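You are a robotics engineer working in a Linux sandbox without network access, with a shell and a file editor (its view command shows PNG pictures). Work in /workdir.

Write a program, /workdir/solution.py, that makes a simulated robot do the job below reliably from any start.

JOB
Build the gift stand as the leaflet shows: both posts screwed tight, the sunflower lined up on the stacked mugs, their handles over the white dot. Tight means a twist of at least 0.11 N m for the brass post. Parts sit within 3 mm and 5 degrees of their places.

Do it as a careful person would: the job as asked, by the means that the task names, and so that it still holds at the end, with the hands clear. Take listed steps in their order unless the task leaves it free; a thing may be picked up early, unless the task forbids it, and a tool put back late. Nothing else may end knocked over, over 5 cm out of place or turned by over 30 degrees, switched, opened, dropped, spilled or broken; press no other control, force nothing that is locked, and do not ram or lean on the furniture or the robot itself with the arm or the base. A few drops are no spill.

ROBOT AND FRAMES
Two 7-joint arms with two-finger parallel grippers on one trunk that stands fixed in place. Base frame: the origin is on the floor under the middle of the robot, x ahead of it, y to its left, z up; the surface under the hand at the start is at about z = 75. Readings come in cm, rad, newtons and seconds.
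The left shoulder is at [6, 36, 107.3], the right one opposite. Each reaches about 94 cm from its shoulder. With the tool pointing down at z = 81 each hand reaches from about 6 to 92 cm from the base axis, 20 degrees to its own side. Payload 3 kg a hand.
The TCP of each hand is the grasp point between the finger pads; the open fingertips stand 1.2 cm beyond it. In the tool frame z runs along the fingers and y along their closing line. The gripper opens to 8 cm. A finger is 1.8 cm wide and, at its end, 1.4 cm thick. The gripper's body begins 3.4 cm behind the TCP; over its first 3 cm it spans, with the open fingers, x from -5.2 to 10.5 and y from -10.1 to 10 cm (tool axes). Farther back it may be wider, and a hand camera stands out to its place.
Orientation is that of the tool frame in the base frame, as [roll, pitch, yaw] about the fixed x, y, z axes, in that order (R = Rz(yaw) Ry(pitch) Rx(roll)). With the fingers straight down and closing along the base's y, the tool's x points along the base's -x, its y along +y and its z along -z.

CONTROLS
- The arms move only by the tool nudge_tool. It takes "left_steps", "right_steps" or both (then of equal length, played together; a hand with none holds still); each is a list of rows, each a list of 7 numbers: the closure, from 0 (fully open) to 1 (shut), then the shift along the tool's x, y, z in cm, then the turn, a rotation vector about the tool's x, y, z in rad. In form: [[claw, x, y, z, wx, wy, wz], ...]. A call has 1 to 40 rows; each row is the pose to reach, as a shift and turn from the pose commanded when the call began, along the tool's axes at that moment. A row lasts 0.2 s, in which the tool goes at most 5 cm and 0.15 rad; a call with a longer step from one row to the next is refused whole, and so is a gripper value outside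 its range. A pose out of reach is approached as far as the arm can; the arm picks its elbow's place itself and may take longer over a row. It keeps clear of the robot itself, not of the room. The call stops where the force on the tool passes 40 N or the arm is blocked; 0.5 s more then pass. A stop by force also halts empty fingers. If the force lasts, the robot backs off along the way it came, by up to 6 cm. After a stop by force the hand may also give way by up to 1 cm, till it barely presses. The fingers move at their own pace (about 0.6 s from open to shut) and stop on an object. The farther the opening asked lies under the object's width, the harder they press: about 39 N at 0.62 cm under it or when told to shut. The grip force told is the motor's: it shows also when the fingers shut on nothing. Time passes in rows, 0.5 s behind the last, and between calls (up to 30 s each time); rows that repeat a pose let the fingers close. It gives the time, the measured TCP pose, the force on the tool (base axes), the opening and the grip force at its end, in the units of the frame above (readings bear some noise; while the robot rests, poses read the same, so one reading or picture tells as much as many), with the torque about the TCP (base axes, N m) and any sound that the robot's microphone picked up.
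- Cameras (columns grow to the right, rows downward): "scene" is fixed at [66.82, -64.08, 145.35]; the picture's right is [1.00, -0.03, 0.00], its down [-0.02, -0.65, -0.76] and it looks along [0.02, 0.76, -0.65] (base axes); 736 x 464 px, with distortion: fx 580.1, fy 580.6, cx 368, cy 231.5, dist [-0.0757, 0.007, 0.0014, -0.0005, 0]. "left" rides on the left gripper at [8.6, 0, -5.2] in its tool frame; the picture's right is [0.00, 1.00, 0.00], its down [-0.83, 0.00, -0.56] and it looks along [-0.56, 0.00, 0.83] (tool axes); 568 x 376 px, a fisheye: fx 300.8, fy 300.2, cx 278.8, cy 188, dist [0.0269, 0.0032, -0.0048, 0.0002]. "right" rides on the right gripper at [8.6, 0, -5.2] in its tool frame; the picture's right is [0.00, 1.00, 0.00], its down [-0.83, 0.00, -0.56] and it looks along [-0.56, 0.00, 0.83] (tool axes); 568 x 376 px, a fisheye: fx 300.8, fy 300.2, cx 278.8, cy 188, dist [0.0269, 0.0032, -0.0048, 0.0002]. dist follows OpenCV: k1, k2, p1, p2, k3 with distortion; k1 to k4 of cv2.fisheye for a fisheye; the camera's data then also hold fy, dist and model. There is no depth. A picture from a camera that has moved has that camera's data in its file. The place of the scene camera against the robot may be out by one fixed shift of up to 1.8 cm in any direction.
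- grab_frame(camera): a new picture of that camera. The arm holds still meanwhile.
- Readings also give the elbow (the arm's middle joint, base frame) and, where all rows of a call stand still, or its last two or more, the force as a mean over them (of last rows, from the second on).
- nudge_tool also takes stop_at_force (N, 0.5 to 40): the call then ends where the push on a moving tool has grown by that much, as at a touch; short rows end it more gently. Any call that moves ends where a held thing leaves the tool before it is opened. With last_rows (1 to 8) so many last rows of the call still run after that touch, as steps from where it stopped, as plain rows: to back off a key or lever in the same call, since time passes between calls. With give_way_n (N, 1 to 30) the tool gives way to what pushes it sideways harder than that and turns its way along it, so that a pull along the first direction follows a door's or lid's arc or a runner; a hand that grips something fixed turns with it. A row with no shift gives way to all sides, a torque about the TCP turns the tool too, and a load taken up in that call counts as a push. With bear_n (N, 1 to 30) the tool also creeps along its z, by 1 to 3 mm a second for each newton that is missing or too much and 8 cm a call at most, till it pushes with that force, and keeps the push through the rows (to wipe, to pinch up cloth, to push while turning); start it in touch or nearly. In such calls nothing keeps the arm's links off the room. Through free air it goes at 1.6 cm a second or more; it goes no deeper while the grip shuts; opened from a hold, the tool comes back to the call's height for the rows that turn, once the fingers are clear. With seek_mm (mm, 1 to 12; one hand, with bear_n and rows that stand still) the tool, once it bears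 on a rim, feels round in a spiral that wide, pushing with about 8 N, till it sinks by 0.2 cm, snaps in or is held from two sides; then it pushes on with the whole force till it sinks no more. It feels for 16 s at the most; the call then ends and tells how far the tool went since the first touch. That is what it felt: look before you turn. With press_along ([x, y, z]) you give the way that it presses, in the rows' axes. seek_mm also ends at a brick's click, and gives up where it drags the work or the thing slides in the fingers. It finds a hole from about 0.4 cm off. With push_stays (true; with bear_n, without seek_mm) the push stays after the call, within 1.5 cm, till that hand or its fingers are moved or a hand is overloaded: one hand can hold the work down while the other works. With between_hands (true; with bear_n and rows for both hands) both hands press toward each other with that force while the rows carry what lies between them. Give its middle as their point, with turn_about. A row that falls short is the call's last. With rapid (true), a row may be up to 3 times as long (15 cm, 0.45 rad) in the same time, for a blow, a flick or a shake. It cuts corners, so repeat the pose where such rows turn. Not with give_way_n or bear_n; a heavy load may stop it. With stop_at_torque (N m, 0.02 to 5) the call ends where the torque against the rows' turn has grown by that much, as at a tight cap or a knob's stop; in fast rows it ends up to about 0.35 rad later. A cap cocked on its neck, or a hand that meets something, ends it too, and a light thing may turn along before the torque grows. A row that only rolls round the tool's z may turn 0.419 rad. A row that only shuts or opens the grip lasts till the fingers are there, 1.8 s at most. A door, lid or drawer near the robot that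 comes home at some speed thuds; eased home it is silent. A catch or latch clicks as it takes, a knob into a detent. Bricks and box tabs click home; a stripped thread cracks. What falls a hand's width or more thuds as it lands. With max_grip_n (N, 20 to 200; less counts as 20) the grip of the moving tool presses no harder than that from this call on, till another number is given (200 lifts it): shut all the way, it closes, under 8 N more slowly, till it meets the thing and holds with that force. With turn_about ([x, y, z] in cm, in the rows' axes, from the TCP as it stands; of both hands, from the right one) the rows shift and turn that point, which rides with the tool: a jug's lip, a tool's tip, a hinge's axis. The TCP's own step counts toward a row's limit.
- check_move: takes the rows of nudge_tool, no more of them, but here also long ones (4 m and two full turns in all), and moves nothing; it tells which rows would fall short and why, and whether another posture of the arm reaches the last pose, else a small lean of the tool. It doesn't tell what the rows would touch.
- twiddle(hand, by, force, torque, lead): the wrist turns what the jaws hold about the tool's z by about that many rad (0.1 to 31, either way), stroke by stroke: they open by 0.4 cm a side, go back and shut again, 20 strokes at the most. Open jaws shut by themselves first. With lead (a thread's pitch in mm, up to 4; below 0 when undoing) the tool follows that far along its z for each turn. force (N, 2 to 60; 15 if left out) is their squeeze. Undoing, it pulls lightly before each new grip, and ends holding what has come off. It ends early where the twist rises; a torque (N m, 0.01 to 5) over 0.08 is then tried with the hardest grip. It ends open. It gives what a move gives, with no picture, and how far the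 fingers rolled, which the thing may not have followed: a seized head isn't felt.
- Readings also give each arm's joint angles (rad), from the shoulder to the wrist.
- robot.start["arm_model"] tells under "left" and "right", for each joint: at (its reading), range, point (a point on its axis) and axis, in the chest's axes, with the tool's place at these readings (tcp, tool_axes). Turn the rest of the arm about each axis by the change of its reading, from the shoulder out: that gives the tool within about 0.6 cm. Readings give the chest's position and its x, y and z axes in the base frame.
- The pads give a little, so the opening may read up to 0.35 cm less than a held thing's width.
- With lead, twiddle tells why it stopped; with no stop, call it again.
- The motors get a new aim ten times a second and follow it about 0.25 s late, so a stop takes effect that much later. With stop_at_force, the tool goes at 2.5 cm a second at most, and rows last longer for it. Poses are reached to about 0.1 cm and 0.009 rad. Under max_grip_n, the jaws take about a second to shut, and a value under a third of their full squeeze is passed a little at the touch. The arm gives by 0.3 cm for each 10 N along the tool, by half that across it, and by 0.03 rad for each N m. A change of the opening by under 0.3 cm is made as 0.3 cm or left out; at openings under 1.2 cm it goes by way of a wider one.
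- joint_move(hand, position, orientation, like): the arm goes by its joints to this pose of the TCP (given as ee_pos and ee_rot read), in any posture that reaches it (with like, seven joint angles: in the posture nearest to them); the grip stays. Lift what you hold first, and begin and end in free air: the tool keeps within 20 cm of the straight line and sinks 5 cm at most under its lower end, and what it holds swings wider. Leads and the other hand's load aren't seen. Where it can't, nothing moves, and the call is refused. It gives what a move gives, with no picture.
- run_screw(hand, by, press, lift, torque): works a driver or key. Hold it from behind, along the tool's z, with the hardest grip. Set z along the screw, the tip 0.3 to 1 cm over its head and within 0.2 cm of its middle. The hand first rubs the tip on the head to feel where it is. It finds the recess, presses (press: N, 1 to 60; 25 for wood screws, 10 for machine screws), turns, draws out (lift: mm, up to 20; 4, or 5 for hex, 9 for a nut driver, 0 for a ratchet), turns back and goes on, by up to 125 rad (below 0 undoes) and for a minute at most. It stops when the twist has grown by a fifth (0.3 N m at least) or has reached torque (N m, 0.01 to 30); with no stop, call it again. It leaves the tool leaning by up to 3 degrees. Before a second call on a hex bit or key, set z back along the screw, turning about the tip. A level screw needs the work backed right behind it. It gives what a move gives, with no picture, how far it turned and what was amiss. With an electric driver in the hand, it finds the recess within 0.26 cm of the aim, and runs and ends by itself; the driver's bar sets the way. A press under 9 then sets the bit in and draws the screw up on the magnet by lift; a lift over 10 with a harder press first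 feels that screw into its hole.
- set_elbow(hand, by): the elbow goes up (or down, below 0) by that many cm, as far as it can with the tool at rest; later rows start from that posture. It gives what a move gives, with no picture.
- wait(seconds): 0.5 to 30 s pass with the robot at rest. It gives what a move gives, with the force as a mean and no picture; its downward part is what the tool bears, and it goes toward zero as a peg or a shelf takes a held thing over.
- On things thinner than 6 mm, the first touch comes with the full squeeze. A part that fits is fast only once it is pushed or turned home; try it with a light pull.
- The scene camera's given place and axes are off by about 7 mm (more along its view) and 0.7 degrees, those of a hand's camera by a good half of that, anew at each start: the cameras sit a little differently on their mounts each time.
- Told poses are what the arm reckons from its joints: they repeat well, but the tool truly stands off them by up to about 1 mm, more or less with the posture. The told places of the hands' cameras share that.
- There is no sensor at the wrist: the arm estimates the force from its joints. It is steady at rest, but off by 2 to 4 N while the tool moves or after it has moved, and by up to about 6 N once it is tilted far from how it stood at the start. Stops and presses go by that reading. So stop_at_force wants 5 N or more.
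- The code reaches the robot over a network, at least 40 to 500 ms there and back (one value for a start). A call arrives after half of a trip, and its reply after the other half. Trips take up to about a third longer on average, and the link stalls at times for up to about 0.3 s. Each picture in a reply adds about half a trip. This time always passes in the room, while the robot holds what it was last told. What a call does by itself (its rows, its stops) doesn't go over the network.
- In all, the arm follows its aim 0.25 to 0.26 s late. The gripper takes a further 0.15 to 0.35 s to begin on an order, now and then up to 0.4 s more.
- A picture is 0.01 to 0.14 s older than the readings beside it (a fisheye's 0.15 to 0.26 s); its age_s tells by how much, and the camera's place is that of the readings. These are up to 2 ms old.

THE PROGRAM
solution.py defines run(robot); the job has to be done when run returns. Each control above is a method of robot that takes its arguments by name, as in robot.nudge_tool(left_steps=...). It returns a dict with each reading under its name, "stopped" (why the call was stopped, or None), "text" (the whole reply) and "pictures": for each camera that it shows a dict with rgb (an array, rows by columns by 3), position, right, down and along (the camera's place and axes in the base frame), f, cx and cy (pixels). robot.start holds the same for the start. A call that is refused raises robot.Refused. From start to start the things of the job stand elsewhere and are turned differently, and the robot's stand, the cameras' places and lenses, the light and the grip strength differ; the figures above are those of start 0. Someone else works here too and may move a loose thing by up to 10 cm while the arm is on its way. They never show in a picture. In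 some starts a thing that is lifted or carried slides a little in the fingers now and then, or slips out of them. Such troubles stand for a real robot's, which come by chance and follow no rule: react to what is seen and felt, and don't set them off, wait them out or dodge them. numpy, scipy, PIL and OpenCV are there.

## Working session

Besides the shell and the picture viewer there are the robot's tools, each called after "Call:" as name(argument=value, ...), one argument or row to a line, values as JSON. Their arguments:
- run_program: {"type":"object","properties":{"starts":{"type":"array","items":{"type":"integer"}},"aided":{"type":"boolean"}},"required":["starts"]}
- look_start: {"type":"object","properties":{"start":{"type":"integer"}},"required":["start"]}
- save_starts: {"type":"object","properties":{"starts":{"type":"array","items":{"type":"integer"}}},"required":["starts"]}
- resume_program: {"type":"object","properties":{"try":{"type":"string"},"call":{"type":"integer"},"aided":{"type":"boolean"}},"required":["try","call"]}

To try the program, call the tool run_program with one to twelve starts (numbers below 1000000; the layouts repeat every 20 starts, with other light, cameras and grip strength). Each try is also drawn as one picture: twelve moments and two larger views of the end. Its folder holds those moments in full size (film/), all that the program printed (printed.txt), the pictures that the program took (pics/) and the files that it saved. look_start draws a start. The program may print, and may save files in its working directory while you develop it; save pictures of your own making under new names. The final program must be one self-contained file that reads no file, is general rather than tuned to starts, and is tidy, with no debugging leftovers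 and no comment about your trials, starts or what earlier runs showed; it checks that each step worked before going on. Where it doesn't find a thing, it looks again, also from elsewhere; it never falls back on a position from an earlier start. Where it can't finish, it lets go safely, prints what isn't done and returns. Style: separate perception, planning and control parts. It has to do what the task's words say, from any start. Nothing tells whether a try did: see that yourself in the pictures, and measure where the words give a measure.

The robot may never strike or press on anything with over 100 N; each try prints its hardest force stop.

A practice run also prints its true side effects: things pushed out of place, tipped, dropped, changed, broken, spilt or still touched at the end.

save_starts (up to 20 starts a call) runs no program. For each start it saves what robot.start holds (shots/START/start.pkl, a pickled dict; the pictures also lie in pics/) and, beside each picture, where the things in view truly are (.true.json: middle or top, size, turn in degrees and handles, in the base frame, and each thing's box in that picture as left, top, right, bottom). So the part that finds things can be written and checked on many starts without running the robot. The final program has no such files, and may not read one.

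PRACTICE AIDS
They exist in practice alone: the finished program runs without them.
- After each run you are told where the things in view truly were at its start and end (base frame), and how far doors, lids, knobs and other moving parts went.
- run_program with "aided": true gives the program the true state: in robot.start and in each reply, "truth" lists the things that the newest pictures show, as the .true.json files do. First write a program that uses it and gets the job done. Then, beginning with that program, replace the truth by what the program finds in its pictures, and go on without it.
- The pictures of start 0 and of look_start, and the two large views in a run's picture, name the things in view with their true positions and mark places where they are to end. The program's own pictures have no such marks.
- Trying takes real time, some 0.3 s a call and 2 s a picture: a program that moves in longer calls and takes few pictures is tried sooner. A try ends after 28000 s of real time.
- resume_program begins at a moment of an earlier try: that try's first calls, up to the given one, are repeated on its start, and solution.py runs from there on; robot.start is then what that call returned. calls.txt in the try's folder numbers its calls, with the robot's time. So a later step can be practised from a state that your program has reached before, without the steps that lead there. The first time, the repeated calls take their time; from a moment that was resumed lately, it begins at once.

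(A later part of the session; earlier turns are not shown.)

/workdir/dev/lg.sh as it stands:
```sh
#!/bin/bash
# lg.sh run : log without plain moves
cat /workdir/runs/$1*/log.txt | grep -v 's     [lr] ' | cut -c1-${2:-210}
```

Call:
run_program(
  starts=[100,102,103,105,108,109,111,113,114,117,118,119],
  aided=true,
)

```text
start 100: the program ran to its end; ended at 1269 s after 619 calls; force stops 0; side effects: none; picture: runs/034_start100/film.png
truly, at the start (base frame, cm): green stacking mug middle [78.1, 27.3, 77.5], turned 169.0 degrees; teal stacking mug middle [65.2, 9.7, 77.5], turned -80.0 degrees; blue stacking mug middle [89.7, 26.5, 77.5], turned 25.0 degrees; orange stacking mug middle [67.3, 23.1, 77.5], turned -113.0 degrees; bamboo bar middle [71.5, 3.5, 76.8], turned -90.0 degrees; sunflower coaster middle [63.2, 0.9, 78.9], turned 90.0 degrees; mocha spoon middle [64.9, -17.0, 80.6], turned -90.0 degrees; sunflower coaster middle [63.2, -2.4, 78.9], turned 90.0 degrees; mocha spoon middle [68.2, -17.0, 80.6], turned -90.0 degrees; sunflower coaster middle [63.2, -5.7, 78.9], turned 90.0 degrees; mocha spoon middle [71.5, -17.0, 80.6], turned -90.0 degrees; sunflower coaster middle [63.2, -8.9, 78.9], turned -90.0 degrees; mocha spoon middle [74.8, -17.0, 80.6], turned -90.0 degrees; brass post middle [81.8, -17.0, 85.7], turned -90.0 degrees; brass post middle [88.6, -17.0, 85.7], turned -90.0 degrees; cream tape roll middle [64.2, -30.7, 75.9], turned -90.0 degrees
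truly, at the end (base frame, cm): green stacking mug middle [80.7, 2.7, 79.0], turned -92.0 degrees; teal stacking mug middle [80.7, 2.7, 83.5], turned -90.0 degrees; blue stacking mug middle [80.8, 2.7, 88.0], turned -91.0 degrees; orange stacking mug middle [80.8, 2.8, 92.5], turned -91.0 degrees; bamboo bar middle [71.5, 3.5, 76.8], turned -90.0 degrees; sunflower coaster middle [65.9, -6.5, 76.8], turned 95.0 degrees; mocha spoon middle [64.9, -17.0, 80.6], turned -90.0 degrees; sunflower coaster middle [80.5, 14.3, 79.3], turned -90.0 degrees; mocha spoon middle [68.2, -17.0, 80.6], turned -90.0 degrees; sunflower coaster middle [80.5, 11.1, 79.3], turned 109.0 degrees; mocha spoon middle [71.5, -17.0, 80.6], turned -90.0 degrees; sunflower coaster middle [80.6, -4.2, 79.3], turned 90.0 degrees; mocha spoon middle [74.8, -17.0, 80.6], turned -90.0 degrees; brass post middle [85.7, 8.6, 87.3], turned -135.0 degrees; brass post middle [85.7, -1.4, 87.3], turned -59.0 degrees; tape spool middle [61.7, -41.0, 77.1], turned -90.0 degrees
#572 MISHAP the coaster 4 slipped out of the fingers
#619 FIND coaster 4 True [66. -7. 77.] tilt 90 None
#619 MISHAP no grasp brings the coaster 4 to its place
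#619 MISHAP no grasp brings the coaster 4 to its place
#619 MISHAP no grasp brings the coaster 4 to its place
#619 MISHAP no grasp brings the coaster 4 to its place
#619 MISHAP no grasp brings the coaster 4 to its place
#619 MISHAP no grasp brings the coaster 4 to its place
#619 MISHAP no grasp brings the coaster 4 to its place
#619 MISHAP no grasp brings the coaster 4 to its place
Stopped: no grasp brings the coaster 4 to its place.
Not done: coaster 4, bar, spoon 1, spoon 2, spoon 3, spoon 4.
calls 619 time 1268.8 cpu 292

start 102: the program ran to its end; ended at 1746 s after 777 calls; force stops 0; side effects: none; picture: runs/034_start102/film.png
truly, at the start (base frame, cm): green stacking mug middle [75.4, 25.5, 77.5], turned -100.0 degrees; teal stacking mug middle [65.2, 9.0, 77.5], turned -95.0 degrees; blue stacking mug middle [90.5, 22.8, 77.5], turned 82.0 degrees; orange stacking mug middle [62.8, 21.1, 77.5], turned -32.0 degrees; bamboo bar middle [71.5, 3.5, 76.8], turned -90.0 degrees; sunflower coaster middle [63.2, 0.9, 78.9], turned 90.0 degrees; mocha spoon middle [64.9, -17.0, 80.6], turned -90.0 degrees; sunflower coaster middle [63.2, -2.4, 78.9], turned 90.0 degrees; mocha spoon middle [68.2, -17.0, 80.6], turned -90.0 degrees; sunflower coaster middle [63.2, -5.7, 78.9], turned 90.0 degrees; mocha spoon middle [71.5, -17.0, 80.6], turned -90.0 degrees; sunflower coaster middle [63.2, -8.9, 78.9], turned -90.0 degrees; mocha spoon middle [74.8, -17.0, 80.6], turned -90.0 degrees; brass post middle [81.8, -17.0, 85.7], turned -90.0 degrees; brass post middle [88.6, -17.0, 85.7], turned -90.0 degrees; cream tape roll middle [64.2, -30.7, 75.9], turned -90.0 degrees
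truly, at the end (base frame, cm): green stacking mug middle [80.9, 2.8, 79.0], turned -91.0 degrees; teal stacking mug middle [80.8, 2.8, 83.5], turned -91.0 degrees; blue stacking mug middle [80.8, 2.8, 88.0], turned -93.0 degrees; orange stacking mug middle [80.8, 2.8, 92.5], turned -90.0 degrees; bamboo bar middle [85.8, 3.6, 96.6], turned -90.0 degrees; sunflower coaster middle [80.6, -7.0, 79.3], turned 179.0 degrees; mocha spoon middle [85.9, 14.4, 95.2], turned -90.0 degrees; sunflower coaster middle [80.6, 14.4, 79.3], turned -90.0 degrees; mocha spoon middle [85.7, -7.0, 95.2], turned -90.0 degrees; sunflower coaster middle [80.7, 11.4, 79.3], turned -90.0 degrees; mocha spoon middle [85.7, -4.3, 95.2], turned -90.0 degrees; sunflower coaster middle [80.6, -4.2, 79.3], turned 90.0 degrees; mocha spoon middle [85.9, 11.6, 95.2], turned -89.0 degrees; brass post middle [85.8, 8.6, 87.3], turned -135.0 degrees; brass post middle [85.8, -1.4, 87.3], turned -59.0 degrees; tape spool middle [61.7, -41.0, 77.1], turned -90.0 degrees
#353 MISHAP the teal mug is not where it was
#392 FIND teal mug True [59. 14. 77.] tilt 0 None
The gift stand is built.
calls 777 time 1746.2 cpu 342

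start 103: the program ran to its end; ended at 1694 s after 820 calls; force stops 0; side effects: none; picture: runs/034_start103/film.png
truly, at the start (base frame, cm): green stacking mug middle [75.9, 22.4, 77.5], turned 163.0 degrees; teal stacking mug middle [61.6, 16.0, 77.5], turned -158.0 degrees; blue stacking mug middle [94.0, 27.4, 77.5], turned -17.0 degrees; orange stacking mug middle [63.9, 24.9, 77.5], turned 178.0 degrees; bamboo bar middle [71.5, 3.5, 76.8], turned -90.0 degrees; sunflower coaster middle [63.2, 0.9, 78.9], turned 90.0 degrees; mocha spoon middle [64.9, -17.0, 80.6], turned -90.0 degrees; sunflower coaster middle [63.2, -2.4, 78.9], turned 90.0 degrees; mocha spoon middle [68.2, -17.0, 80.6], turned -90.0 degrees; sunflower coaster middle [63.2, -5.6, 78.9], turned -90.0 degrees; mocha spoon middle [71.5, -17.0, 80.6], turned -90.0 degrees; sunflower coaster middle [63.2, -8.9, 78.9], turned -90.0 degrees; mocha spoon middle [74.8, -17.0, 80.6], turned -90.0 degrees; brass post middle [81.8, -17.0, 85.7], turned -90.0 degrees; brass post middle [88.6, -17.0, 85.7], turned -90.0 degrees; cream tape roll middle [64.2, -30.7, 75.9], turned -90.0 degrees
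truly, at the end (base frame, cm): green stacking mug middle [80.8, 2.8, 79.0], turned -89.0 degrees; teal stacking mug middle [80.8, 2.8, 83.5], turned -91.0 degrees; blue stacking mug middle [80.8, 2.7, 88.0], turned -89.0 degrees; orange stacking mug middle [80.7, 2.7, 92.5], turned -90.0 degrees; bamboo bar middle [85.7, 3.6, 96.6], turned -90.0 degrees; sunflower coaster middle [80.7, -7.2, 79.3], turned 91.0 degrees; mocha spoon middle [85.7, 14.3, 95.2], turned -89.0 degrees; sunflower coaster middle [80.4, 14.3, 79.3], turned -89.0 degrees; mocha spoon middle [85.8, -7.2, 95.2], turned -90.0 degrees; sunflower coaster middle [80.5, 11.3, 79.3], turned -89.0 degrees; mocha spoon middle [85.8, -4.5, 95.2], turned -90.0 degrees; sunflower coaster middle [80.7, -4.2, 79.3], turned 91.0 degrees; mocha spoon middle [85.8, 11.7, 95.2], turned -90.0 degrees; brass post middle [85.7, 8.6, 87.3], turned -134.0 degrees; brass post middle [85.8, -1.4, 87.3], turned -60.0 degrees; tape spool middle [61.7, -41.0, 77.1], turned -90.0 degrees
#471 MISHAP the orange mug is not where it was
#510 FIND orange mug True [63. 28. 77.] tilt 0 None
The gift stand is built.
calls 820 time 1693.5 cpu 363

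start 105: the program ran to its end; ended at 237 s after 115 calls; force stops 0; side effects: none; picture: runs/034_start105/film.png
truly, at the start (base frame, cm): green stacking mug middle [74.7, 22.0, 77.5], turned -155.0 degrees; teal stacking mug middle [59.9, 8.4, 77.5], turned 14.0 degrees; blue stacking mug middle [90.9, 24.3, 77.5], turned 165.0 degrees; orange stacking mug middle [63.2, 19.2, 77.5], turned -67.0 degrees; bamboo bar middle [71.5, 3.5, 76.8], turned -90.0 degrees; sunflower coaster middle [63.2, 0.9, 78.9], turned 90.0 degrees; mocha spoon middle [64.9, -17.0, 80.6], turned -90.0 degrees; sunflower coaster middle [63.2, -2.4, 78.9], turned 90.0 degrees; mocha spoon middle [68.2, -17.0, 80.6], turned -90.0 degrees; sunflower coaster middle [63.2, -5.7, 78.9], turned 90.0 degrees; mocha spoon middle [71.5, -17.0, 80.6], turned -90.0 degrees; sunflower coaster middle [63.2, -8.9, 78.9], turned -90.0 degrees; mocha spoon middle [74.8, -17.0, 80.6], turned -90.0 degrees; brass post middle [81.8, -17.0, 85.7], turned -90.0 degrees; brass post middle [88.6, -17.0, 85.7], turned -90.0 degrees; cream tape roll middle [64.2, -30.7, 75.9], turned -90.0 degrees
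truly, at the end (base frame, cm): green stacking mug middle [74.7, 22.0, 77.5], turned -155.0 degrees; teal stacking mug middle [59.9, 8.4, 77.5], turned 14.0 degrees; blue stacking mug middle [90.9, 24.3, 77.5], turned 165.0 degrees; orange stacking mug middle [63.2, 19.2, 77.5], turned -67.0 degrees; bamboo bar middle [71.5, 3.5, 76.8], turned -90.0 degrees; sunflower coaster middle [63.2, 0.9, 78.9], turned 90.0 degrees; mocha spoon middle [64.9, -17.0, 80.6], turned -90.0 degrees; sunflower coaster middle [63.2, -2.4, 78.9], turned 90.0 degrees; mocha spoon middle [68.2, -17.0, 80.6], turned -90.0 degrees; sunflower coaster middle [63.2, -5.7, 78.9], turned 90.0 degrees; mocha spoon middle [71.5, -17.0, 80.6], turned -90.0 degrees; sunflower coaster middle [63.2, -8.9, 78.9], turned -90.0 degrees; mocha spoon middle [74.8, -17.0, 80.6], turned -90.0 degrees; brass post middle [84.2, 1.8, 77.6], turned -62.0 degrees; brass post middle [88.6, -17.0, 85.7], turned -90.0 degrees; tape spool middle [61.7, -41.0, 77.1], turned -90.0 degrees
#73 MISHAP the post 1 did not stay where it was put
#115 FIND post 1 True [84.  2. 77.] tilt 92 None
#115 MISHAP no grasp brings the post 1 to its place
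#115 MISHAP no grasp brings the post 1 to its place
#115 MISHAP no grasp brings the post 1 to its place
#115 MISHAP no grasp brings the post 1 to its place
#115 MISHAP no grasp brings the post 1 to its place
#115 MISHAP no grasp brings the post 1 to its place
#115 MISHAP no grasp brings the post 1 to its place
#115 MISHAP no grasp brings the post 1 to its place
Stopped: no grasp brings the post 1 to its place.
Not done: post 1, post 2, green mug, teal mug, blue mug, orange mug, coaster 1, coaster 2, coaster 3, coaster 4, bar, spoon 1, spoon 2, spoon 3, spoon 4.
calls 115 time 236.8 cpu 257

start 108: the program ran to its end; ended at 1884 s after 906 calls; force stops 0; side effects: stand mug2 broken; stand mug3 broken; picture: runs/034_start108/film.png
truly, at the start (base frame, cm): green stacking mug middle [77.3, 30.6, 77.5], turned -71.0 degrees; teal stacking mug middle [61.4, 15.7, 77.5], turned -121.0 degrees; blue stacking mug middle [93.6, 24.5, 77.5], turned -96.0 degrees; orange stacking mug middle [63.2, 27.1, 77.5], turned -152.0 degrees; bamboo bar middle [71.1, 8.3, 76.8], turned -86.0 degrees; sunflower coaster middle [63.2, 5.9, 78.9], turned 90.0 degrees; mocha spoon middle [64.9, -12.0, 80.6], turned -90.0 degrees; sunflower coaster middle [63.2, 2.6, 78.9], turned 90.0 degrees; mocha spoon middle [68.2, -12.0, 80.6], turned -90.0 degrees; sunflower coaster middle [63.2, -0.7, 78.9], turned 90.0 degrees; mocha spoon middle [71.5, -12.0, 80.6], turned -90.0 degrees; sunflower coaster middle [63.2, -4.0, 78.9], turned 90.0 degrees; mocha spoon middle [74.8, -12.0, 80.6], turned -90.0 degrees; brass post middle [81.8, -12.0, 85.7], turned -90.0 degrees; brass post middle [88.6, -12.0, 85.7], turned -90.0 degrees; cream tape roll middle [64.2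, -25.7, 75.9], turned -90.0 degrees
truly, at the end (base frame, cm): green stacking mug middle [66.9, -7.3, 78.1], turned 90.0 degrees; teal stacking mug middle [61.6, -7.8, 78.6], turned -28.0 degrees; blue stacking mug middle [92.7, 818.7, -5999.8], turned 162.0 degrees; orange stacking mug middle [194.1, 817.6, -5999.5], turned -45.0 degrees; bamboo bar middle [61.8, -10.7, 81.2], turned -131.0 degrees; sunflower coaster middle [85.4, -1.7, 75.2], turned -133.0 degrees; mocha spoon middle [58.4, -17.2, 77.1], turned 147.0 degrees; sunflower coaster middle [78.5, -9.4, 78.5], turned -76.0 degrees; mocha spoon middle [67.9, -12.2, 80.6], turned -75.0 degrees; sunflower coaster middle [60.9, 11.2, 81.3], turned -146.0 degrees; mocha spoon middle [58.1, -19.6, 76.1], turned 152.0 degrees; sunflower coaster middle [63.9, 8.1, 82.0], turned 173.0 degrees; mocha spoon middle [74.8, -12.0, 80.6], turned -90.0 degrees; brass post middle [69.4, 12.8, 88.0], turned 20.0 degrees; brass post middle [77.3, 6.6, 87.7], turned 8.0 degrees; tape spool middle [61.7, -43.0, 77.1], turned -90.0 degrees
tilt 0 bar
#779 FIND spoon 4 True [ 75. -12.  81.] tilt 0 spoon rack
#779 FIND coaster 1 False [81. 16. 79.] tilt 4 base
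#779 FIND coaster 2 False [81. 19. 79.] tilt 3 base
#779 FIND coaster 4 False [81.  1. 79.] tilt 2 base
#779 FIND orange mug False [81.  8. 92.] tilt 0 base
#779 FIND green mug False [81.  8. 79.] tilt 0 base
#779 FIND blue mug False [81.  8. 88.] tilt 0 base
#779 FIND teal mug False [81.  8. 83.] tilt 0 base
#779 FIND bar True [102.   6.  75.] tilt 22 None
#779 FIND spoon 2 True [ 68. -12.  81.] tilt 3 spoon rack
#779 MISHAP the coaster 3 was not found
#818 FIND coaster 3 False [81. -2. 81.] tilt 6 None
#818 FIND spoon 1 False [102.  14.  74.] tilt 22 bar
#818 FIND spoon 3 False [102.  17.  74.] tilt 22 bar
#818 FIND coaster 1 False [81. 16. 79.] tilt 4 base
#818 FIND coaster 2 False [81. 19. 79.] tilt 3 base
#818 FIND coaster 4 False [81.  1. 79.] tilt 2 base
#818 FIND orange mug False [81.  8. 92.] tilt 0 base
#818 FIND green mug False [81.  8. 79.] tilt 0 base
#818 FIND blue mug False [81.  8. 88.] tilt 0 base
#818 FIND teal mug False [81.  8. 83.] tilt 0 base
#818 MISHAP the coaster 3 was not found
#862 FIND coaster 3 False [81. -2. 81.] tilt 6 None
#862 FIND spoon 1 False [102.  14.  74.] tilt 22 bar
#862 FIND spoon 3 False [102.  17.  74.] tilt 22 bar
#862 FIND spoon 4 True [ 75. -12.  81.] tilt 0 spoon rack
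#862 FIND coaster 1 False [81. 16. 79.] tilt 4 base
#862 FIND coaster 2 False [81. 19. 79.] tilt 3 base
#862 FIND coaster 4 False [81.  1. 79.] tilt 2 base
#862 FIND orange mug False [81.  8. 92.] tilt 0 base
#862 FIND green mug False [81.  8. 79.] tilt 0 base
#862 FIND blue mug False [81.  8. 88.] tilt 0 base
#862 FIND teal mug False [81.  8. 83.] tilt 0 base
#862 MISHAP the coaster 3 was not found
#906 FIND coaster 3 False [81. -2. 81.] tilt 6 None
#906 FIND spoon 1 False [102.  14.  74.] tilt 22 bar
#906 FIND spoon 3 False [102.  17.  74.] tilt 22 bar
#906 FIND spoon 4 True [ 75. -12.  81.] tilt 0 spoon rack
#906 FIND coaster 1 False [82. 16. 79.] tilt 4 base
#906 FIND coaster 2 False [82. 19. 79.] tilt 3 base
#906 FIND coaster 4 False [81.  1. 79.] tilt 2 base
#906 FIND orange mug False [81.  8. 92.] tilt 0 base
#906 FIND green mug False [81.  8. 79.] tilt 0 base
#906 FIND blue mug False [81.  8. 88.] tilt 0 base
#906 FIND teal mug False [81.  8. 83.] tilt 0 base
#906 MISHAP the coaster 3 was not found
Stopped: the coaster 3 was not found.
Not done: coaster 3, bar, spoon 2, spoon 3, spoon 4.
calls 906 time 1884.1 cpu 2116

start 109: the program ran to its end; ended at 1645 s after 700 calls; force stops 0; side effects: none; picture: runs/034_start109/film.png
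truly, at the start (base frame, cm): green stacking mug middle [76.6, 22.9, 77.5], turned 171.0 degrees; teal stacking mug middle [63.7, 14.8, 77.5], turned 0.0 degrees; blue stacking mug middle [93.3, 24.3, 77.5], turned -154.0 degrees; orange stacking mug middle [65.5, 24.2, 77.5], turned 24.0 degrees; bamboo bar middle [71.5, 3.5, 76.8], turned -90.0 degrees; sunflower coaster middle [63.2, 0.9, 78.9], turned 90.0 degrees; mocha spoon middle [64.9, -17.0, 80.6], turned -90.0 degrees; sunflower coaster middle [63.2, -2.4, 78.9], turned 90.0 degrees; mocha spoon middle [68.2, -17.0, 80.6], turned -90.0 degrees; sunflower coaster middle [63.2, -5.6, 78.9], turned -90.0 degrees; mocha spoon middle [71.5, -17.0, 80.6], turned -90.0 degrees; sunflower coaster middle [63.2, -8.9, 78.9], turned -90.0 degrees; mocha spoon middle [74.8, -17.0, 80.6], turned -90.0 degrees; brass post middle [81.8, -17.0, 85.7], turned -90.0 degrees; brass post middle [88.6, -17.0, 85.7], turned -90.0 degrees; cream tape roll middle [64.2, -30.7, 75.9], turned -90.0 degrees
truly, at the end (base frame, cm): green stacking mug middle [80.9, 2.8, 79.0], turned -90.0 degrees; teal stacking mug middle [81.0, 2.8, 83.5], turned -90.0 degrees; blue stacking mug middle [81.0, 2.8, 88.0], turned -90.0 degrees; orange stacking mug middle [80.9, 2.8, 92.5], turned -90.0 degrees; bamboo bar middle [85.9, 3.6, 96.6], turned -91.0 degrees; sunflower coaster middle [80.6, -7.2, 79.3], turned 90.0 degrees; mocha spoon middle [86.0, 14.3, 95.2], turned -91.0 degrees; sunflower coaster middle [80.7, 14.2, 79.3], turned 179.0 degrees; mocha spoon middle [85.8, -7.1, 95.2], turned -90.0 degrees; sunflower coaster middle [80.7, 11.4, 79.3], turned -90.0 degrees; mocha spoon middle [85.8, -4.5, 95.2], turned -91.0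 degrees; sunflower coaster middle [80.7, -4.2, 79.3], turned 90.0 degrees; mocha spoon middle [86.0, 11.6, 95.2], turned -91.0 degrees; brass post middle [85.9, 8.6, 87.3], turned -135.0 degrees; brass post middle [85.9, -1.4, 87.3], turned -60.0 degrees; tape spool middle [61.7, -41.0, 77.1], turned -90.0 degrees
#672 MISHAP the spoon 1 lies otherwise than planned
The gift stand is built.
calls 700 time 1645.0 cpu 278

start 111: the program ran to its end; ended at 901 s after 443 calls; force stops 0; side effects: none; picture: runs/034_start111/film.png
truly, at the start (base frame, cm): green stacking mug middle [77.7, 34.4, 77.5], turned -50.0 degrees; teal stacking mug middle [64.2, 21.9, 77.5], turned 115.0 degrees; blue stacking mug middle [93.6, 34.7, 77.5], turned -178.0 degrees; orange stacking mug middle [64.5, 32.9, 77.5], turned -58.0 degrees; bamboo bar middle [71.6, 13.2, 76.8], turned -93.0 degrees; sunflower coaster middle [63.2, 10.9, 78.9], turned 90.0 degrees; mocha spoon middle [64.9, -7.0, 80.6], turned -90.0 degrees; sunflower coaster middle [63.2, 7.6, 78.9], turned 90.0 degrees; mocha spoon middle [68.2, -7.0, 80.6], turned -90.0 degrees; sunflower coaster middle [63.2, 4.3, 78.9], turned 90.0 degrees; mocha spoon middle [71.5, -7.0, 80.6], turned -90.0 degrees; sunflower coaster middle [63.2, 1.0, 78.9], turned 90.0 degrees; mocha spoon middle [74.8, -7.0, 80.6], turned -90.0 degrees; brass post middle [81.8, -7.0, 85.7], turned -90.0 degrees; brass post middle [88.6, -7.0, 85.7], turned -90.0 degrees; cream tape roll middle [64.2, -20.7, 75.9], turned -90.0 degrees
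truly, at the end (base frame, cm): green stacking mug middle [77.7, 34.4, 77.5], turned -50.0 degrees; teal stacking mug middle [64.2, 21.9, 77.5], turned 115.0 degrees; blue stacking mug middle [93.6, 34.7, 77.5], turned -178.0 degrees; orange stacking mug middle [64.5, 32.9, 77.5], turned -58.0 degrees; bamboo bar middle [71.6, 13.2, 76.8], turned -93.0 degrees; sunflower coaster middle [63.2, 10.9, 78.9], turned 90.0 degrees; mocha spoon middle [64.9, -7.0, 80.6], turned -90.0 degrees; sunflower coaster middle [63.2, 7.6, 78.9], turned 90.0 degrees; mocha spoon middle [68.2, -7.0, 80.6], turned -90.0 degrees; sunflower coaster middle [63.2, 4.3, 78.9], turned 90.0 degrees; mocha spoon middle [71.5, -7.0, 80.6], turned -90.0 degrees; sunflower coaster middle [63.2, 1.0, 78.9], turned 90.0 degrees; mocha spoon middle [74.8, -7.0, 80.6], turned -90.0 degrees; brass post middle [86.2, 10.2, 77.6], turned 143.0 degrees; brass post middle [88.6, -7.0, 85.7], turned -90.0 degrees; tape spool middle [61.7, -38.0, 77.1], turned -90.0 degrees
#71 MISHAP the post 1 did not stay where it was put
#113 FIND post 1 True [75. 18. 87.] tilt 0 base
#118 MISHAP the post 1 is not where it was
#161 FIND post 1 True [75. 18. 87.] tilt 0 None
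#167 MISHAP the post 1 is not where it was
#207 FIND post 1 True [75. 18. 87.] tilt 0 None
#212 MISHAP the post 1 is not where it was
#260 FIND post 1 True [75. 18. 87.] tilt 0 None
#265 MISHAP the post 1 is not where it was
#306 FIND post 1 True [75. 18. 87.] tilt 0 base
#311 MISHAP the post 1 is not where it was
#354 FIND post 1 True [75. 18. 87.] tilt 0 base
#392 MISHAP the post 1 did not stay where it was put
#443 FIND post 1 True [86. 10. 77.] tilt 92 None
#443 MISHAP no grasp brings the post 1 to its place
#443 MISHAP no grasp brings the post 1 to its place
Stopped: no grasp brings the post 1 to its place.
Not done: post 1, post 2, green mug, teal mug, blue mug, orange mug, coaster 1, coaster 2, coaster 3, coaster 4, bar, spoon 1, spoon 2, spoon 3, spoon 4.
calls 443 time 900.3 cpu 456

start 113: the program ran to its end; ended at 1474 s after 735 calls; force stops 0; side effects: none; picture: runs/034_start113/film.png
truly, at the start (base frame, cm): green stacking mug middle [80.7, 28.2, 77.5], turned -111.0 degrees; teal stacking mug middle [60.1, 15.0, 77.5], turned 42.0 degrees; blue stacking mug middle [91.7, 27.6, 77.5], turned 33.0 degrees; orange stacking mug middle [70.4, 27.6, 77.5], turned -77.0 degrees; bamboo bar middle [71.5, 8.5, 76.8], turned -90.0 degrees; sunflower coaster middle [63.2, 5.9, 78.9], turned 90.0 degrees; mocha spoon middle [64.9, -12.0, 80.6], turned -90.0 degrees; sunflower coaster middle [63.2, 2.6, 78.9], turned 90.0 degrees; mocha spoon middle [68.2, -12.0, 80.6], turned -90.0 degrees; sunflower coaster middle [63.2, -0.7, 78.9], turned 90.0 degrees; mocha spoon middle [71.5, -12.0, 80.6], turned -90.0 degrees; sunflower coaster middle [63.2, -3.9, 78.9], turned -90.0 degrees; mocha spoon middle [74.8, -12.0, 80.6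], turned -90.0 degrees; brass post middle [81.8, -12.0, 85.7], turned -90.0 degrees; brass post middle [88.6, -12.0, 85.7], turned -90.0 degrees; cream tape roll middle [64.2, -25.7, 75.9], turned -90.0 degrees
truly, at the end (base frame, cm): green stacking mug middle [80.9, 7.7, 79.0], turned -90.0 degrees; teal stacking mug middle [80.8, 7.8, 83.5], turned -93.0 degrees; blue stacking mug middle [80.8, 7.8, 88.0], turned -90.0 degrees; orange stacking mug middle [80.8, 7.8, 92.5], turned -90.0 degrees; bamboo bar middle [85.8, 8.6, 96.6], turned -90.0 degrees; sunflower coaster middle [80.6, 1.2, 79.3], turned -90.0 degrees; mocha spoon middle [85.7, -2.3, 95.2], turned -90.0 degrees; sunflower coaster middle [80.5, -2.2, 79.3], turned 90.0 degrees; mocha spoon middle [85.9, 16.6, 95.2], turned -90.0 degrees; sunflower coaster middle [80.5, 19.4, 79.3], turned -90.0 degrees; mocha spoon middle [71.5, -12.0, 80.6], turned -90.0 degrees; sunflower coaster middle [80.5, 16.3, 79.3], turned -90.0 degrees; mocha spoon middle [85.7, 0.5, 95.2], turned -90.0 degrees; brass post middle [85.8, 13.6, 87.3], turned -32.0 degrees; brass post middle [85.8, 3.6, 87.3], turned -45.0 degrees; tape spool middle [61.7, -43.0, 77.1], turned -90.0 degrees
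#731 MISHAP no grasp brings the spoon 2 to its place
#731 MISHAP no grasp brings the spoon 2 to its place
#731 MISHAP no grasp brings the spoon 2 to its place
#731 MISHAP no grasp brings the spoon 2 to its place
#731 MISHAP no grasp brings the spoon 2 to its place
#731 MISHAP no grasp brings the spoon 2 to its place
#731 MISHAP no grasp brings the spoon 2 to its place
#731 MISHAP no grasp brings the spoon 2 to its place
#731 MISHAP no grasp brings the spoon 2 to its place
Stopped: no grasp brings the spoon 2 to its place.
Not done: spoon 2, spoon 3.
calls 735 time 1473.6 cpu 280

start 114: the program ran to its end; ended at 1699 s after 826 calls; force stops 0; side effects: none; picture: runs/034_start114/film.png
truly, at the start (base frame, cm): green stacking mug middle [81.4, 29.3, 77.5], turned 99.0 degrees; teal stacking mug middle [60.8, 13.7, 77.5], turned -9.0 degrees; blue stacking mug middle [93.4, 27.8, 77.5], turned 40.0 degrees; orange stacking mug middle [70.1, 29.5, 77.5], turned -33.0 degrees; bamboo bar middle [71.5, 8.5, 76.8], turned -90.0 degrees; sunflower coaster middle [63.2, 5.9, 78.9], turned 90.0 degrees; mocha spoon middle [64.9, -12.0, 80.6], turned -90.0 degrees; sunflower coaster middle [63.2, 2.6, 78.9], turned 90.0 degrees; mocha spoon middle [68.2, -12.0, 80.6], turned -90.0 degrees; sunflower coaster middle [63.2, -0.7, 78.9], turned 90.0 degrees; mocha spoon middle [71.5, -12.0, 80.6], turned -90.0 degrees; sunflower coaster middle [63.2, -3.9, 78.9], turned -90.0 degrees; mocha spoon middle [74.8, -12.0, 80.6], turned -90.0 degrees; brass post middle [81.8, -12.0, 85.7], turned -90.0 degrees; brass post middle [88.6, -12.0, 85.7], turned -90.0 degrees; cream tape roll middle [64.2, -25.7, 75.9], turned -90.0 degrees
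truly, at the end (base frame, cm): green stacking mug middle [80.7, 7.7, 79.0], turned -90.0 degrees; teal stacking mug middle [80.7, 7.8, 83.5], turned -91.0 degrees; blue stacking mug middle [80.7, 7.9, 88.0], turned -89.0 degrees; orange stacking mug middle [80.7, 7.8, 92.5], turned -90.0 degrees; bamboo bar middle [85.7, 8.6, 96.6], turned -90.0 degrees; sunflower coaster middle [80.5, 1.2, 79.3], turned -90.0 degrees; mocha spoon middle [85.6, 0.6, 95.2], turned -90.0 degrees; sunflower coaster middle [80.5, -2.2, 79.3], turned 90.0 degrees; mocha spoon middle [85.8, 16.7, 95.2], turned -90.0 degrees; sunflower coaster middle [80.4, 16.4, 79.3], turned -90.0 degrees; mocha spoon middle [85.6, -2.0, 95.2], turned -90.0 degrees; sunflower coaster middle [80.4, 19.4, 79.3], turned -90.0 degrees; mocha spoon middle [85.8, 19.4, 95.2], turned -90.0 degrees; brass post middle [85.6, 13.6, 87.3], turned -32.0 degrees; brass post middle [85.7, 3.6, 87.3], turned -45.0 degrees; tape spool middle [61.7, -43.0, 77.1], turned -90.0 degrees
#316 MISHAP the green mug is not where it was
#361 FIND green mug True [79. 31. 77.] tilt 0 None
#511 MISHAP the blue mug lies otherwise than planned
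#808 MISHAP the right arm has no clear way
The gift stand is built.
calls 826 time 1699.4 cpu 369

start 117: the program ran to its end; ended at 1717 s after 697 calls; force stops 0; side effects: none; picture: runs/034_start117/film.png
truly, at the start (base frame, cm): green stacking mug middle [75.4, 24.5, 77.5], turned 7.0 degrees; teal stacking mug middle [62.4, 10.0, 77.5], turned -179.0 degrees; blue stacking mug middle [86.9, 24.8, 77.5], turned 2.0 degrees; orange stacking mug middle [64.8, 25.6, 77.5], turned -11.0 degrees; bamboo bar middle [71.5, 3.5, 76.8], turned -90.0 degrees; sunflower coaster middle [63.2, 0.9, 78.9], turned 90.0 degrees; mocha spoon middle [64.9, -17.0, 80.6], turned -90.0 degrees; sunflower coaster middle [63.2, -2.4, 78.9], turned 90.0 degrees; mocha spoon middle [68.2, -17.0, 80.6], turned -90.0 degrees; sunflower coaster middle [63.2, -5.7, 78.9], turned 90.0 degrees; mocha spoon middle [71.5, -17.0, 80.6], turned -90.0 degrees; sunflower coaster middle [63.2, -8.9, 78.9], turned -90.0 degrees; mocha spoon middle [74.8, -17.0, 80.6], turned -90.0 degrees; brass post middle [81.8, -17.0, 85.7], turned -90.0 degrees; brass post middle [88.6, -17.0, 85.7], turned -90.0 degrees; cream tape roll middle [64.2, -30.7, 75.9], turned -90.0 degrees
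truly, at the end (base frame, cm): green stacking mug middle [80.8, 2.8, 79.0], turned -89.0 degrees; teal stacking mug middle [80.9, 2.8, 83.5], turned -90.0 degrees; blue stacking mug middle [80.8, 2.8, 88.0], turned -89.0 degrees; orange stacking mug middle [80.9, 2.9, 92.5], turned -89.0 degrees; bamboo bar middle [85.8, 3.7, 96.6], turned -90.0 degrees; sunflower coaster middle [80.8, -7.0, 79.3], turned 180.0 degrees; mocha spoon middle [85.7, 14.4, 95.2], turned -89.0 degrees; sunflower coaster middle [80.5, 11.4, 79.3], turned -89.0 degrees; mocha spoon middle [85.8, -7.1, 95.2], turned -90.0 degrees; sunflower coaster middle [80.5, 14.4, 79.3], turned -89.0 degrees; mocha spoon middle [85.8, -4.3, 95.2], turned -89.0 degrees; sunflower coaster middle [80.7, -4.2, 79.3], turned 91.0 degrees; mocha spoon middle [85.8, 11.7, 95.2], turned -89.0 degrees; brass post middle [85.7, 8.7, 87.3], turned -135.0 degrees; brass post middle [85.9, -1.3, 87.3], turned -59.0 degrees; tape spool middle [61.7, -41.0, 77.1], turned -90.0 degrees
The gift stand is built.
calls 697 time 1716.3 cpu 272

start 118: the program ran to its end; ended at 1535 s after 734 calls; force stops 0; side effects: none; picture: runs/034_start118/film.png
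truly, at the start (base frame, cm): green stacking mug middle [75.8, 23.8, 77.5], turned -46.0 degrees; teal stacking mug middle [63.8, 11.3, 77.5], turned -88.0 degrees; blue stacking mug middle [89.0, 24.3, 77.5], turned -171.0 degrees; orange stacking mug middle [63.4, 21.0, 77.5], turned -178.0 degrees; bamboo bar middle [71.7, 5.3, 76.8], turned -86.0 degrees; sunflower coaster middle [63.2, 0.9, 78.9], turned 90.0 degrees; mocha spoon middle [64.9, -17.0, 80.6], turned -90.0 degrees; sunflower coaster middle [63.2, -2.4, 78.9], turned 90.0 degrees; mocha spoon middle [68.2, -17.0, 80.6], turned -90.0 degrees; sunflower coaster middle [63.2, -5.7, 78.9], turned 90.0 degrees; mocha spoon middle [71.5, -17.0, 80.6], turned -90.0 degrees; sunflower coaster middle [63.2, -9.0, 78.9], turned 90.0 degrees; mocha spoon middle [74.8, -17.0, 80.6], turned -90.0 degrees; brass post middle [81.8, -17.0, 85.7], turned -90.0 degrees; brass post middle [88.6, -17.0, 85.7], turned -90.0 degrees; cream tape roll middle [64.2, -30.7, 75.9], turned -90.0 degrees
truly, at the end (base frame, cm): green stacking mug middle [81.3, 3.0, 79.0], turned -88.0 degrees; teal stacking mug middle [81.3, 3.0, 83.5], turned -88.0 degrees; blue stacking mug middle [81.3, 3.0, 88.0], turned -88.0 degrees; orange stacking mug middle [81.4, 3.1, 92.5], turned -89.0 degrees; bamboo bar middle [86.2, 3.9, 96.6], turned -88.0 degrees; sunflower coaster middle [81.5, -7.0, 79.3], turned 92.0 degrees; mocha spoon middle [86.0, 14.6, 95.2], turned -88.0 degrees; sunflower coaster middle [80.8, 11.6, 79.3], turned -88.0 degrees; mocha spoon middle [86.6, -6.9, 95.2], turned -88.0 degrees; sunflower coaster middle [80.7, 14.6, 79.3], turned -88.0 degrees; mocha spoon middle [86.5, -4.2, 95.2], turned -88.0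 degrees; sunflower coaster middle [81.4, -4.0, 79.3], turned 92.0 degrees; mocha spoon middle [86.0, 11.9, 95.2], turned -88.0 degrees; brass post middle [86.1, 9.0, 87.3], turned -148.0 degrees; brass post middle [86.5, -1.0, 87.3], turned -72.0 degrees; tape spool middle [61.7, -41.0, 77.1], turned -90.0 degrees
The gift stand is built.
calls 734 time 1534.9 cpu 286

start 119: the program ran to its end; ended at 1687 s after 777 calls; force stops 0; side effects: none; picture: runs/034_start119/film.png
truly, at the start (base frame, cm): green stacking mug middle [71.3, 22.6, 77.5], turned -27.0 degrees; teal stacking mug middle [61.2, 9.9, 77.5], turned 54.0 degrees; blue stacking mug middle [94.4, 17.5, 77.5], turned -17.0 degrees; orange stacking mug middle [59.6, 22.0, 77.5], turned 147.0 degrees; bamboo bar middle [71.0, 1.6, 76.8], turned -83.0 degrees; sunflower coaster middle [63.2, 0.9, 78.9], turned 90.0 degrees; mocha spoon middle [64.9, -17.0, 80.6], turned -90.0 degrees; sunflower coaster middle [63.2, -2.4, 78.9], turned 90.0 degrees; mocha spoon middle [68.2, -17.0, 80.6], turned -90.0 degrees; sunflower coaster middle [63.2, -5.7, 78.9], turned 90.0 degrees; mocha spoon middle [71.5, -17.0, 80.6], turned -90.0 degrees; sunflower coaster middle [63.2, -9.0, 78.9], turned 90.0 degrees; mocha spoon middle [74.8, -17.0, 80.6], turned -90.0 degrees; brass post middle [81.8, -17.0, 85.7], turned -90.0 degrees; brass post middle [88.6, -17.0, 85.7], turned -90.0 degrees; cream tape roll middle [64.2, -30.7, 75.9], turned -90.0 degrees
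truly, at the end (base frame, cm): green stacking mug middle [80.8, 2.8, 79.0], turned -90.0 degrees; teal stacking mug middle [80.7, 2.7, 83.5], turned -89.0 degrees; blue stacking mug middle [80.8, 2.8, 88.0], turned -90.0 degrees; orange stacking mug middle [80.8, 2.8, 92.5], turned -91.0 degrees; bamboo bar middle [85.8, 3.6, 96.6], turned 90.0 degrees; sunflower coaster middle [80.6, -7.1, 79.3], turned 90.0 degrees; mocha spoon middle [85.7, -7.2, 95.2], turned -90.0 degrees; sunflower coaster middle [80.5, 11.4, 79.3], turned -90.0 degrees; mocha spoon middle [85.8, 14.3, 95.2], turned -90.0 degrees; sunflower coaster middle [80.5, 14.4, 79.3], turned -90.0 degrees; mocha spoon middle [85.8, -4.5, 95.2], turned -90.0 degrees; sunflower coaster middle [80.7, -4.2, 79.3], turned 90.0 degrees; mocha spoon middle [85.7, 11.6, 95.2], turned -90.0 degrees; brass post middle [85.7, 8.6, 87.3], turned -137.0 degrees; brass post middle [85.8, -1.4, 87.3], turned -59.0 degrees; tape spool middle [61.7, -41.0, 77.1], turned -90.0 degrees
The gift stand is built.
calls 777 time 1686.5 cpu 331
```

```bash
cd /workdir; grep -n "MISHAP" runs/034_start108/log.txt | head -5; dev/lg.sh 034_start108 230 | awk -F'[# ]' '$2>=655 && $2<=745' | grep -v contest | head -70
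```

```text
557:#667 1396s MISHAP the spoon 2 slipped out of the fingers
660:#729 1540s MISHAP the coaster 3 has slid too far in the fingers
663:#732 1544s MISHAP the coaster 3 has slid too far in the fingers
668:#737 1556s MISHAP the coaster 3 had to be set down
797:#779 1617s MISHAP the coaster 3 was not found
#656 1372s carrier base 0.65 [82.14  8.52 77.09  0.    0.   -0.58] moved [-0.05 -0.   -0.03 -0.03] [array([ 0.07,  0.15, -0.11])] TRUE [82.2, 8.6, 76.6] yaw -91.0 tilt 0 z [75.0, 78.2]
#656 1372s carrier bar 0.65 [85.73  8.45 96.11 -0.19  0.09 -1.02] moved [-0.06 -0.03 -0.01 -0.17] [array([ 0.07,  0.15, -0.11])] TRUE [85.8, 8.5, 96.6] yaw -91.0 tilt 0 z [96.0, 97.2]
#656 1372s seated spoon 1 0.62 off [-0. -0.  0.  0.  0.  0.] TRUE [85.7, 0.5, 95.2] yaw -91.0 tilt 0 z [90.0, 100.4]
#656 1372s STEP spoon 1 cpu 244
#656 1372s approach spoon 2 l az2 p24D w0.4 s2.5
#663 1388s carrier spoon rack 0.74 [ 69.9  -11.98  75.05   0.     0.     0.23] moved [-0.04 -0.01  0.02  0.12] [] TRUE [68.2, -12.0, 80.6] yaw -90.0 tilt 2 z [75.4, 85.8]
#663 1388s seated spoon 2 0.78 off [ 0.04  0.02 -0.01 -0.22  0.19  0.  ] TRUE [68.2, -12.0, 80.6] yaw -90.0 tilt 2 z [75.4, 85.8]
#667 1396s MISHAP the spoon 2 slipped out of the fingers
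#668 1399s SEARCH 0 cpu 248
#696 1442s UNTWIST [-2.283, 0.693, 2.253, 2.51, -0.564, 1.178, -0.951] [-0.176, -0.431, 0.049, 2.543, 0.021, 1.028, -1.428]
#711 1462s carrier base 0.61 [82.17  8.64 77.06  0.    0.   -0.5 ] moved [ 0.03  0.12 -0.02  0.08] [array([ 0.01, -0.02,  0.01]), array([ 0.02, -0.  , -0.  ]), array([ 0.05, -0.04, -0.14]), array([ 0.09,  0.15, -0.01]), array([-0.
#711 1462s carrier post rack 0.81 [ 85.28 -11.97  74.96   0.     0.     0.08] moved [0.06 0.02 0.04 0.08] [array([ 0.07, -0.04, -0.  ]), array([-0.02, -0.06,  0.02]), array([ 0.03, -0.04, -0.09]), array([ 0.03,  0.13, -0.04]), arr
#711 1462s carrier spoon rack 0.72 [ 69.93 -11.94  75.05   0.     0.     0.  ] moved [ 0.03  0.04 -0.   -0.23] [array([ 0.07, -0.04,  0.03]), array([ 0.  , -0.01,  0.05]), array([ 0.03, -0.08, -0.06]), array([0.  , 0.19, 0.04]), a
#711 1462s carrier coaster rack 0.83 [63.29  0.95 74.95  0.    0.    0.09] moved [ 0.1   0.01 -0.04  0.06] [array([ 0.08, -0.09, -0.06]), array([ 0.  , -0.09, -0.01]), array([-0.01, -0.14, -0.09]), array([-0.12,  0.09, -0.04]), ar
#711 1462s seated spoon 2 0.27 off [-0.07  0.47 -0.18 -5.46  0.42 -0.02] TRUE [68.2, -11.9, 80.6] yaw -74.0 tilt 3 z [75.3, 85.8]
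#711 1462s seated spoon 2 0.59 off [ 0.14 -0.02  0.11 -0.44  1.51  0.  ] TRUE [68.2, -11.9, 80.6] yaw -74.0 tilt 3 z [75.3, 85.8]
#711 1462s seated spoon 2 0.24 off [-0.09  0.04 -0.06 -0.29  0.08 -0.  ] TRUE [68.2, -11.9, 80.6] yaw -74.0 tilt 3 z [75.3, 85.8]
#711 1462s seated spoon 2 0.27 off [ 0.03 -0.08  0.14  0.27 -0.65  0.  ] TRUE [85.7, 0.5, 95.2] yaw -91.0 tilt 0 z [90.0, 100.4]
#711 1462s seated spoon 2 0.25 off [ 0.46 -0.01  0.07 -1.13  5.13  0.06] TRUE [85.7, 0.5, 95.2] yaw -91.0 tilt 0 z [90.0, 100.4]
#711 1462s FIND spoon 2 True [ 68.09 -12.01  75.55   0.27   3.37  18.75] tilt 3 spoon rack TRUE [68.2, -11.9, 80.6] yaw -74.0 tilt 3 z [75.3, 85.8] cpu 284
#711 1462s seated spoon 3 0.27 off [-0.07  0.47 -0.18 -5.46  0.42 -0.02] TRUE [68.2, -11.9, 80.6] yaw -74.0 tilt 3 z [75.3, 85.8]
#711 1462s seated spoon 3 0.24 off [-0.09 -0.01 -0.07 -0.28 -0.02  0.  ] TRUE [68.2, -11.9, 80.6] yaw -74.0 tilt 3 z [75.3, 85.8]
#711 1462s seated spoon 3 0.27 off [ 0.03 -0.08  0.14  0.27 -0.65  0.  ] TRUE [85.7, 0.5, 95.2] yaw -91.0 tilt 0 z [90.0, 100.4]
#711 1462s seated spoon 3 0.25 off [ 0.46 -0.01  0.07 -1.13  5.13  0.06] TRUE [85.7, 0.5, 95.2] yaw -91.0 tilt 0 z [90.0, 100.4]
#711 1462s seated spoon 3 0.58 off [  0.2   -0.12  -0.05  -0.19   0.03 -57.3 ] TRUE [85.6, -2.2, 95.2] yaw -91.0 tilt 0 z [90.0, 100.4]
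#711 1462s FIND spoon 3 True [ 85.79  -2.3   90.13   0.     0.   -10.36] tilt 0 bar TRUE [85.6, -2.2, 95.2] yaw -91.0 tilt 0 z [90.0, 100.4] cpu 305
#711 1462s seated coaster 1 0.12 off [-0.03 -0.14 -0.17  1.96 -0.04 -0.04] TRUE [80.5, -2.2, 79.3] yaw 90.0 tilt 93 z [75.8, 82.8]
#711 1462s seated coaster 1 0.22 off [ 0.05  0.14 -0.54 -1.22  0.06 -0.07] TRUE [80.5, -2.2, 79.3] yaw 90.0 tilt 93 z [75.8, 82.8]
#711 1462s seated coaster 1 0.18 off [-0.04 -0.03 -0.1  -0.14 -0.02 -0.22] TRUE [80.5, 1.1, 79.3] yaw -91.0 tilt 88 z [75.8, 82.8]
#711 1462s seated coaster 1 0.19 off [-0.03 -0.34 -0.35  5.88 -0.01 -0.06] TRUE [80.5, 1.1, 79.3] yaw -91.0 tilt 88 z [75.8, 82.8]
#711 1462s seated coaster 1 0.61 off [ 0.18  0.17 -0.07 -3.25  0.07 -0.33] TRUE [80.7, 16.4, 79.3] yaw -91.0 tilt 87 z [75.8, 82.8]
#711 1462s FIND coaster 1 True [80.83 16.2  75.77 -3.66  0.1  -0.91] tilt 4 base TRUE [80.7, 16.4, 79.3] yaw -91.0 tilt 87 z [75.8, 82.8] cpu 328
#711 1462s seated coaster 3 0.12 off [-0.03 -0.14 -0.17  1.96 -0.04 -0.04] TRUE [80.5, -2.2, 79.3] yaw 90.0 tilt 93 z [75.8, 82.8]
#711 1462s seated coaster 3 0.22 off [ 0.05  0.14 -0.54 -1.22  0.06 -0.07] TRUE [80.5, -2.2, 79.3] yaw 90.0 tilt 93 z [75.8, 82.8]
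#711 1462s seated coaster 3 0.18 off [-0.04 -0.03 -0.1  -0.14 -0.02 -0.22] TRUE [80.5, 1.1, 79.3] yaw -91.0 tilt 88 z [75.8, 82.8]
#711 1462s seated coaster 3 0.19 off [-0.03 -0.34 -0.35  5.88 -0.01 -0.06] TRUE [80.5, 1.1, 79.3] yaw -91.0 tilt 88 z [75.8, 82.8]
#711 1462s seated coaster 3 0.48 off [ 0.1  -0.29 -0.08  3.29  0.09 -0.05] TRUE [80.5, -2.2, 79.3] yaw 90.0 tilt 93 z [75.8, 82.8]
#711 1462s FIND coaster 3 True [80.58 -2.07 75.77  2.87  0.05 -0.59] tilt 3 base TRUE [80.5, -2.2, 79.3] yaw 90.0 tilt 93 z [75.8, 82.8] cpu 349
#711 1462s seated coaster 4 0.12 off [-0.03 -0.14 -0.17  1.96 -0.04 -0.04] TRUE [80.5, -2.2, 79.3] yaw 90.0 tilt 93 z [75.8, 82.8]
#711 1462s seated coaster 4 0.22 off [ 0.05  0.14 -0.54 -1.22  0.06 -0.07] TRUE [80.5, -2.2, 79.3] yaw 90.0 tilt 93 z [75.8, 82.8]
#711 1462s seated coaster 4 0.18 off [-0.04 -0.03 -0.1  -0.14 -0.02 -0.22] TRUE [80.5, 1.1, 79.3] yaw -91.0 tilt 88 z [75.8, 82.8]
#711 1462s seated coaster 4 0.19 off [-0.03 -0.34 -0.35  5.88 -0.01 -0.06] TRUE [80.5, 1.1, 79.3] yaw -91.0 tilt 88 z [75.8, 82.8]
#711 1462s seated coaster 4 0.47 off [ 0.12  0.06 -0.05 -2.47  0.03  0.1 ] TRUE [80.5, 1.1, 79.3] yaw -91.0 tilt 88 z [75.8, 82.8]
#711 1462s FIND coaster 4 True [80.66  0.96 75.8  -2.4  -0.11 -0.03] tilt 2 base TRUE [80.5, 1.1, 79.3] yaw -91.0 tilt 88 z [75.8, 82.8] cpu 370
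#711 1462s seated bar 0.65 off [ 0.13 -0.06 -0.11  0.13  1.79 -0.22] TRUE [85.8, 8.5, 96.6] yaw -91.0 tilt 0 z [96.0, 97.2]
#711 1462s FIND bar True [85.91  8.55 96.01  0.    0.   -0.77] tilt 0 base TRUE [85.8, 8.5, 96.6] yaw -91.0 tilt 0 z [96.0, 97.2] cpu 374
#711 1462s found []
#711 1462s STEP coaster 1 cpu 374
#711 1462s approach coaster 3 r az90 p33D w7.0 s1.7
#715 1498s carrier base 0.67 [82.2   8.6  77.01  0.    0.   -0.88] moved [ 0.02 -0.04 -0.05 -0.38] [] TRUE [82.2, 8.6, 76.6] yaw -91.0 tilt 0 z [75.0, 78.2]
#715 1498s seated coaster 3 0.69 off [-0.07  0.13  0.06 -0.71 -0.09  0.09] TRUE [80.5, -2.2, 79.3] yaw 90.0 tilt 93 z [75.8, 82.8]
#719 1508s put coaster 3 r az89 p32D w7.0 s0.5 [80.43 -1.98 76.31  1.7  -0.01 -0.88] w 6.96
#722 1510s carrier base 0.55 [82.17  8.63 77.    0.    0.   -0.48] moved [-0.03  0.03 -0.01  0.39] [array([-0.01, -0.  ,  0.02])] TRUE [82.2, 8.6, 76.6] yaw -91.0 tilt 0 z [75.0, 78.2]
#722 1510s held coaster 3 0.56 [80.51 -1.88 80.34  2.71  0.49 -0.59] moved [-0.05  0.12  0.11  0.55  0.54  0.18] TRUE [80.5, -2.2, 83.8] yaw 99.0 tilt 94 z [80.3, 87.4]
#725 1536s lower False dz 0.46 F [0.5, -0.9, 10.3]
#726 1539s SHORT [0.68 0.02] ['left_joint angles: [0.201, -0.454, -0.307, 2.545, -0.154, 1.033, -2.745]', 'right_joint angles: [0.213, 1.1, 0.225, 0.988, 0.401, 0.942, -1.497]', "right joints allow a turn about the tool's z of: [3
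#729 1540s carrier base 0.53 [82.15  8.66 77.01  0.    0.   -0.55] moved [-0.01  0.03  0.01 -0.07] [array([-0.04, -0.03,  0.01])] TRUE [82.2, 8.6, 76.6] yaw -91.0 tilt 0 z [75.0, 78.2]
#729 1540s held coaster 3 0.59 [80.35 -1.62 80.03  4.72 -0.11  0.59] moved [ 0.12  0.28  0.15  3.1  -0.95 -0.11] TRUE [80.4, -2.1, 83.5] yaw 85.0 tilt 95 z [79.9, 87.0]
#729 1540s MISHAP the coaster 3 has slid too far in the fingers
#732 1544s held coaster 3 0.58 [80.36 -1.62 80.03  4.86 -0.28  0.4 ] moved [ 0.01  0.01 -0.    0.13 -0.18 -0.18] TRUE [80.4, -2.1, 83.5] yaw 85.0 tilt 95 z [79.9, 87.0]
#732 1544s MISHAP the coaster 3 has slid too far in the fingers
#737 1556s MISHAP the coaster 3 had to be set down
#738 1559s SEARCH 0 cpu 385
```

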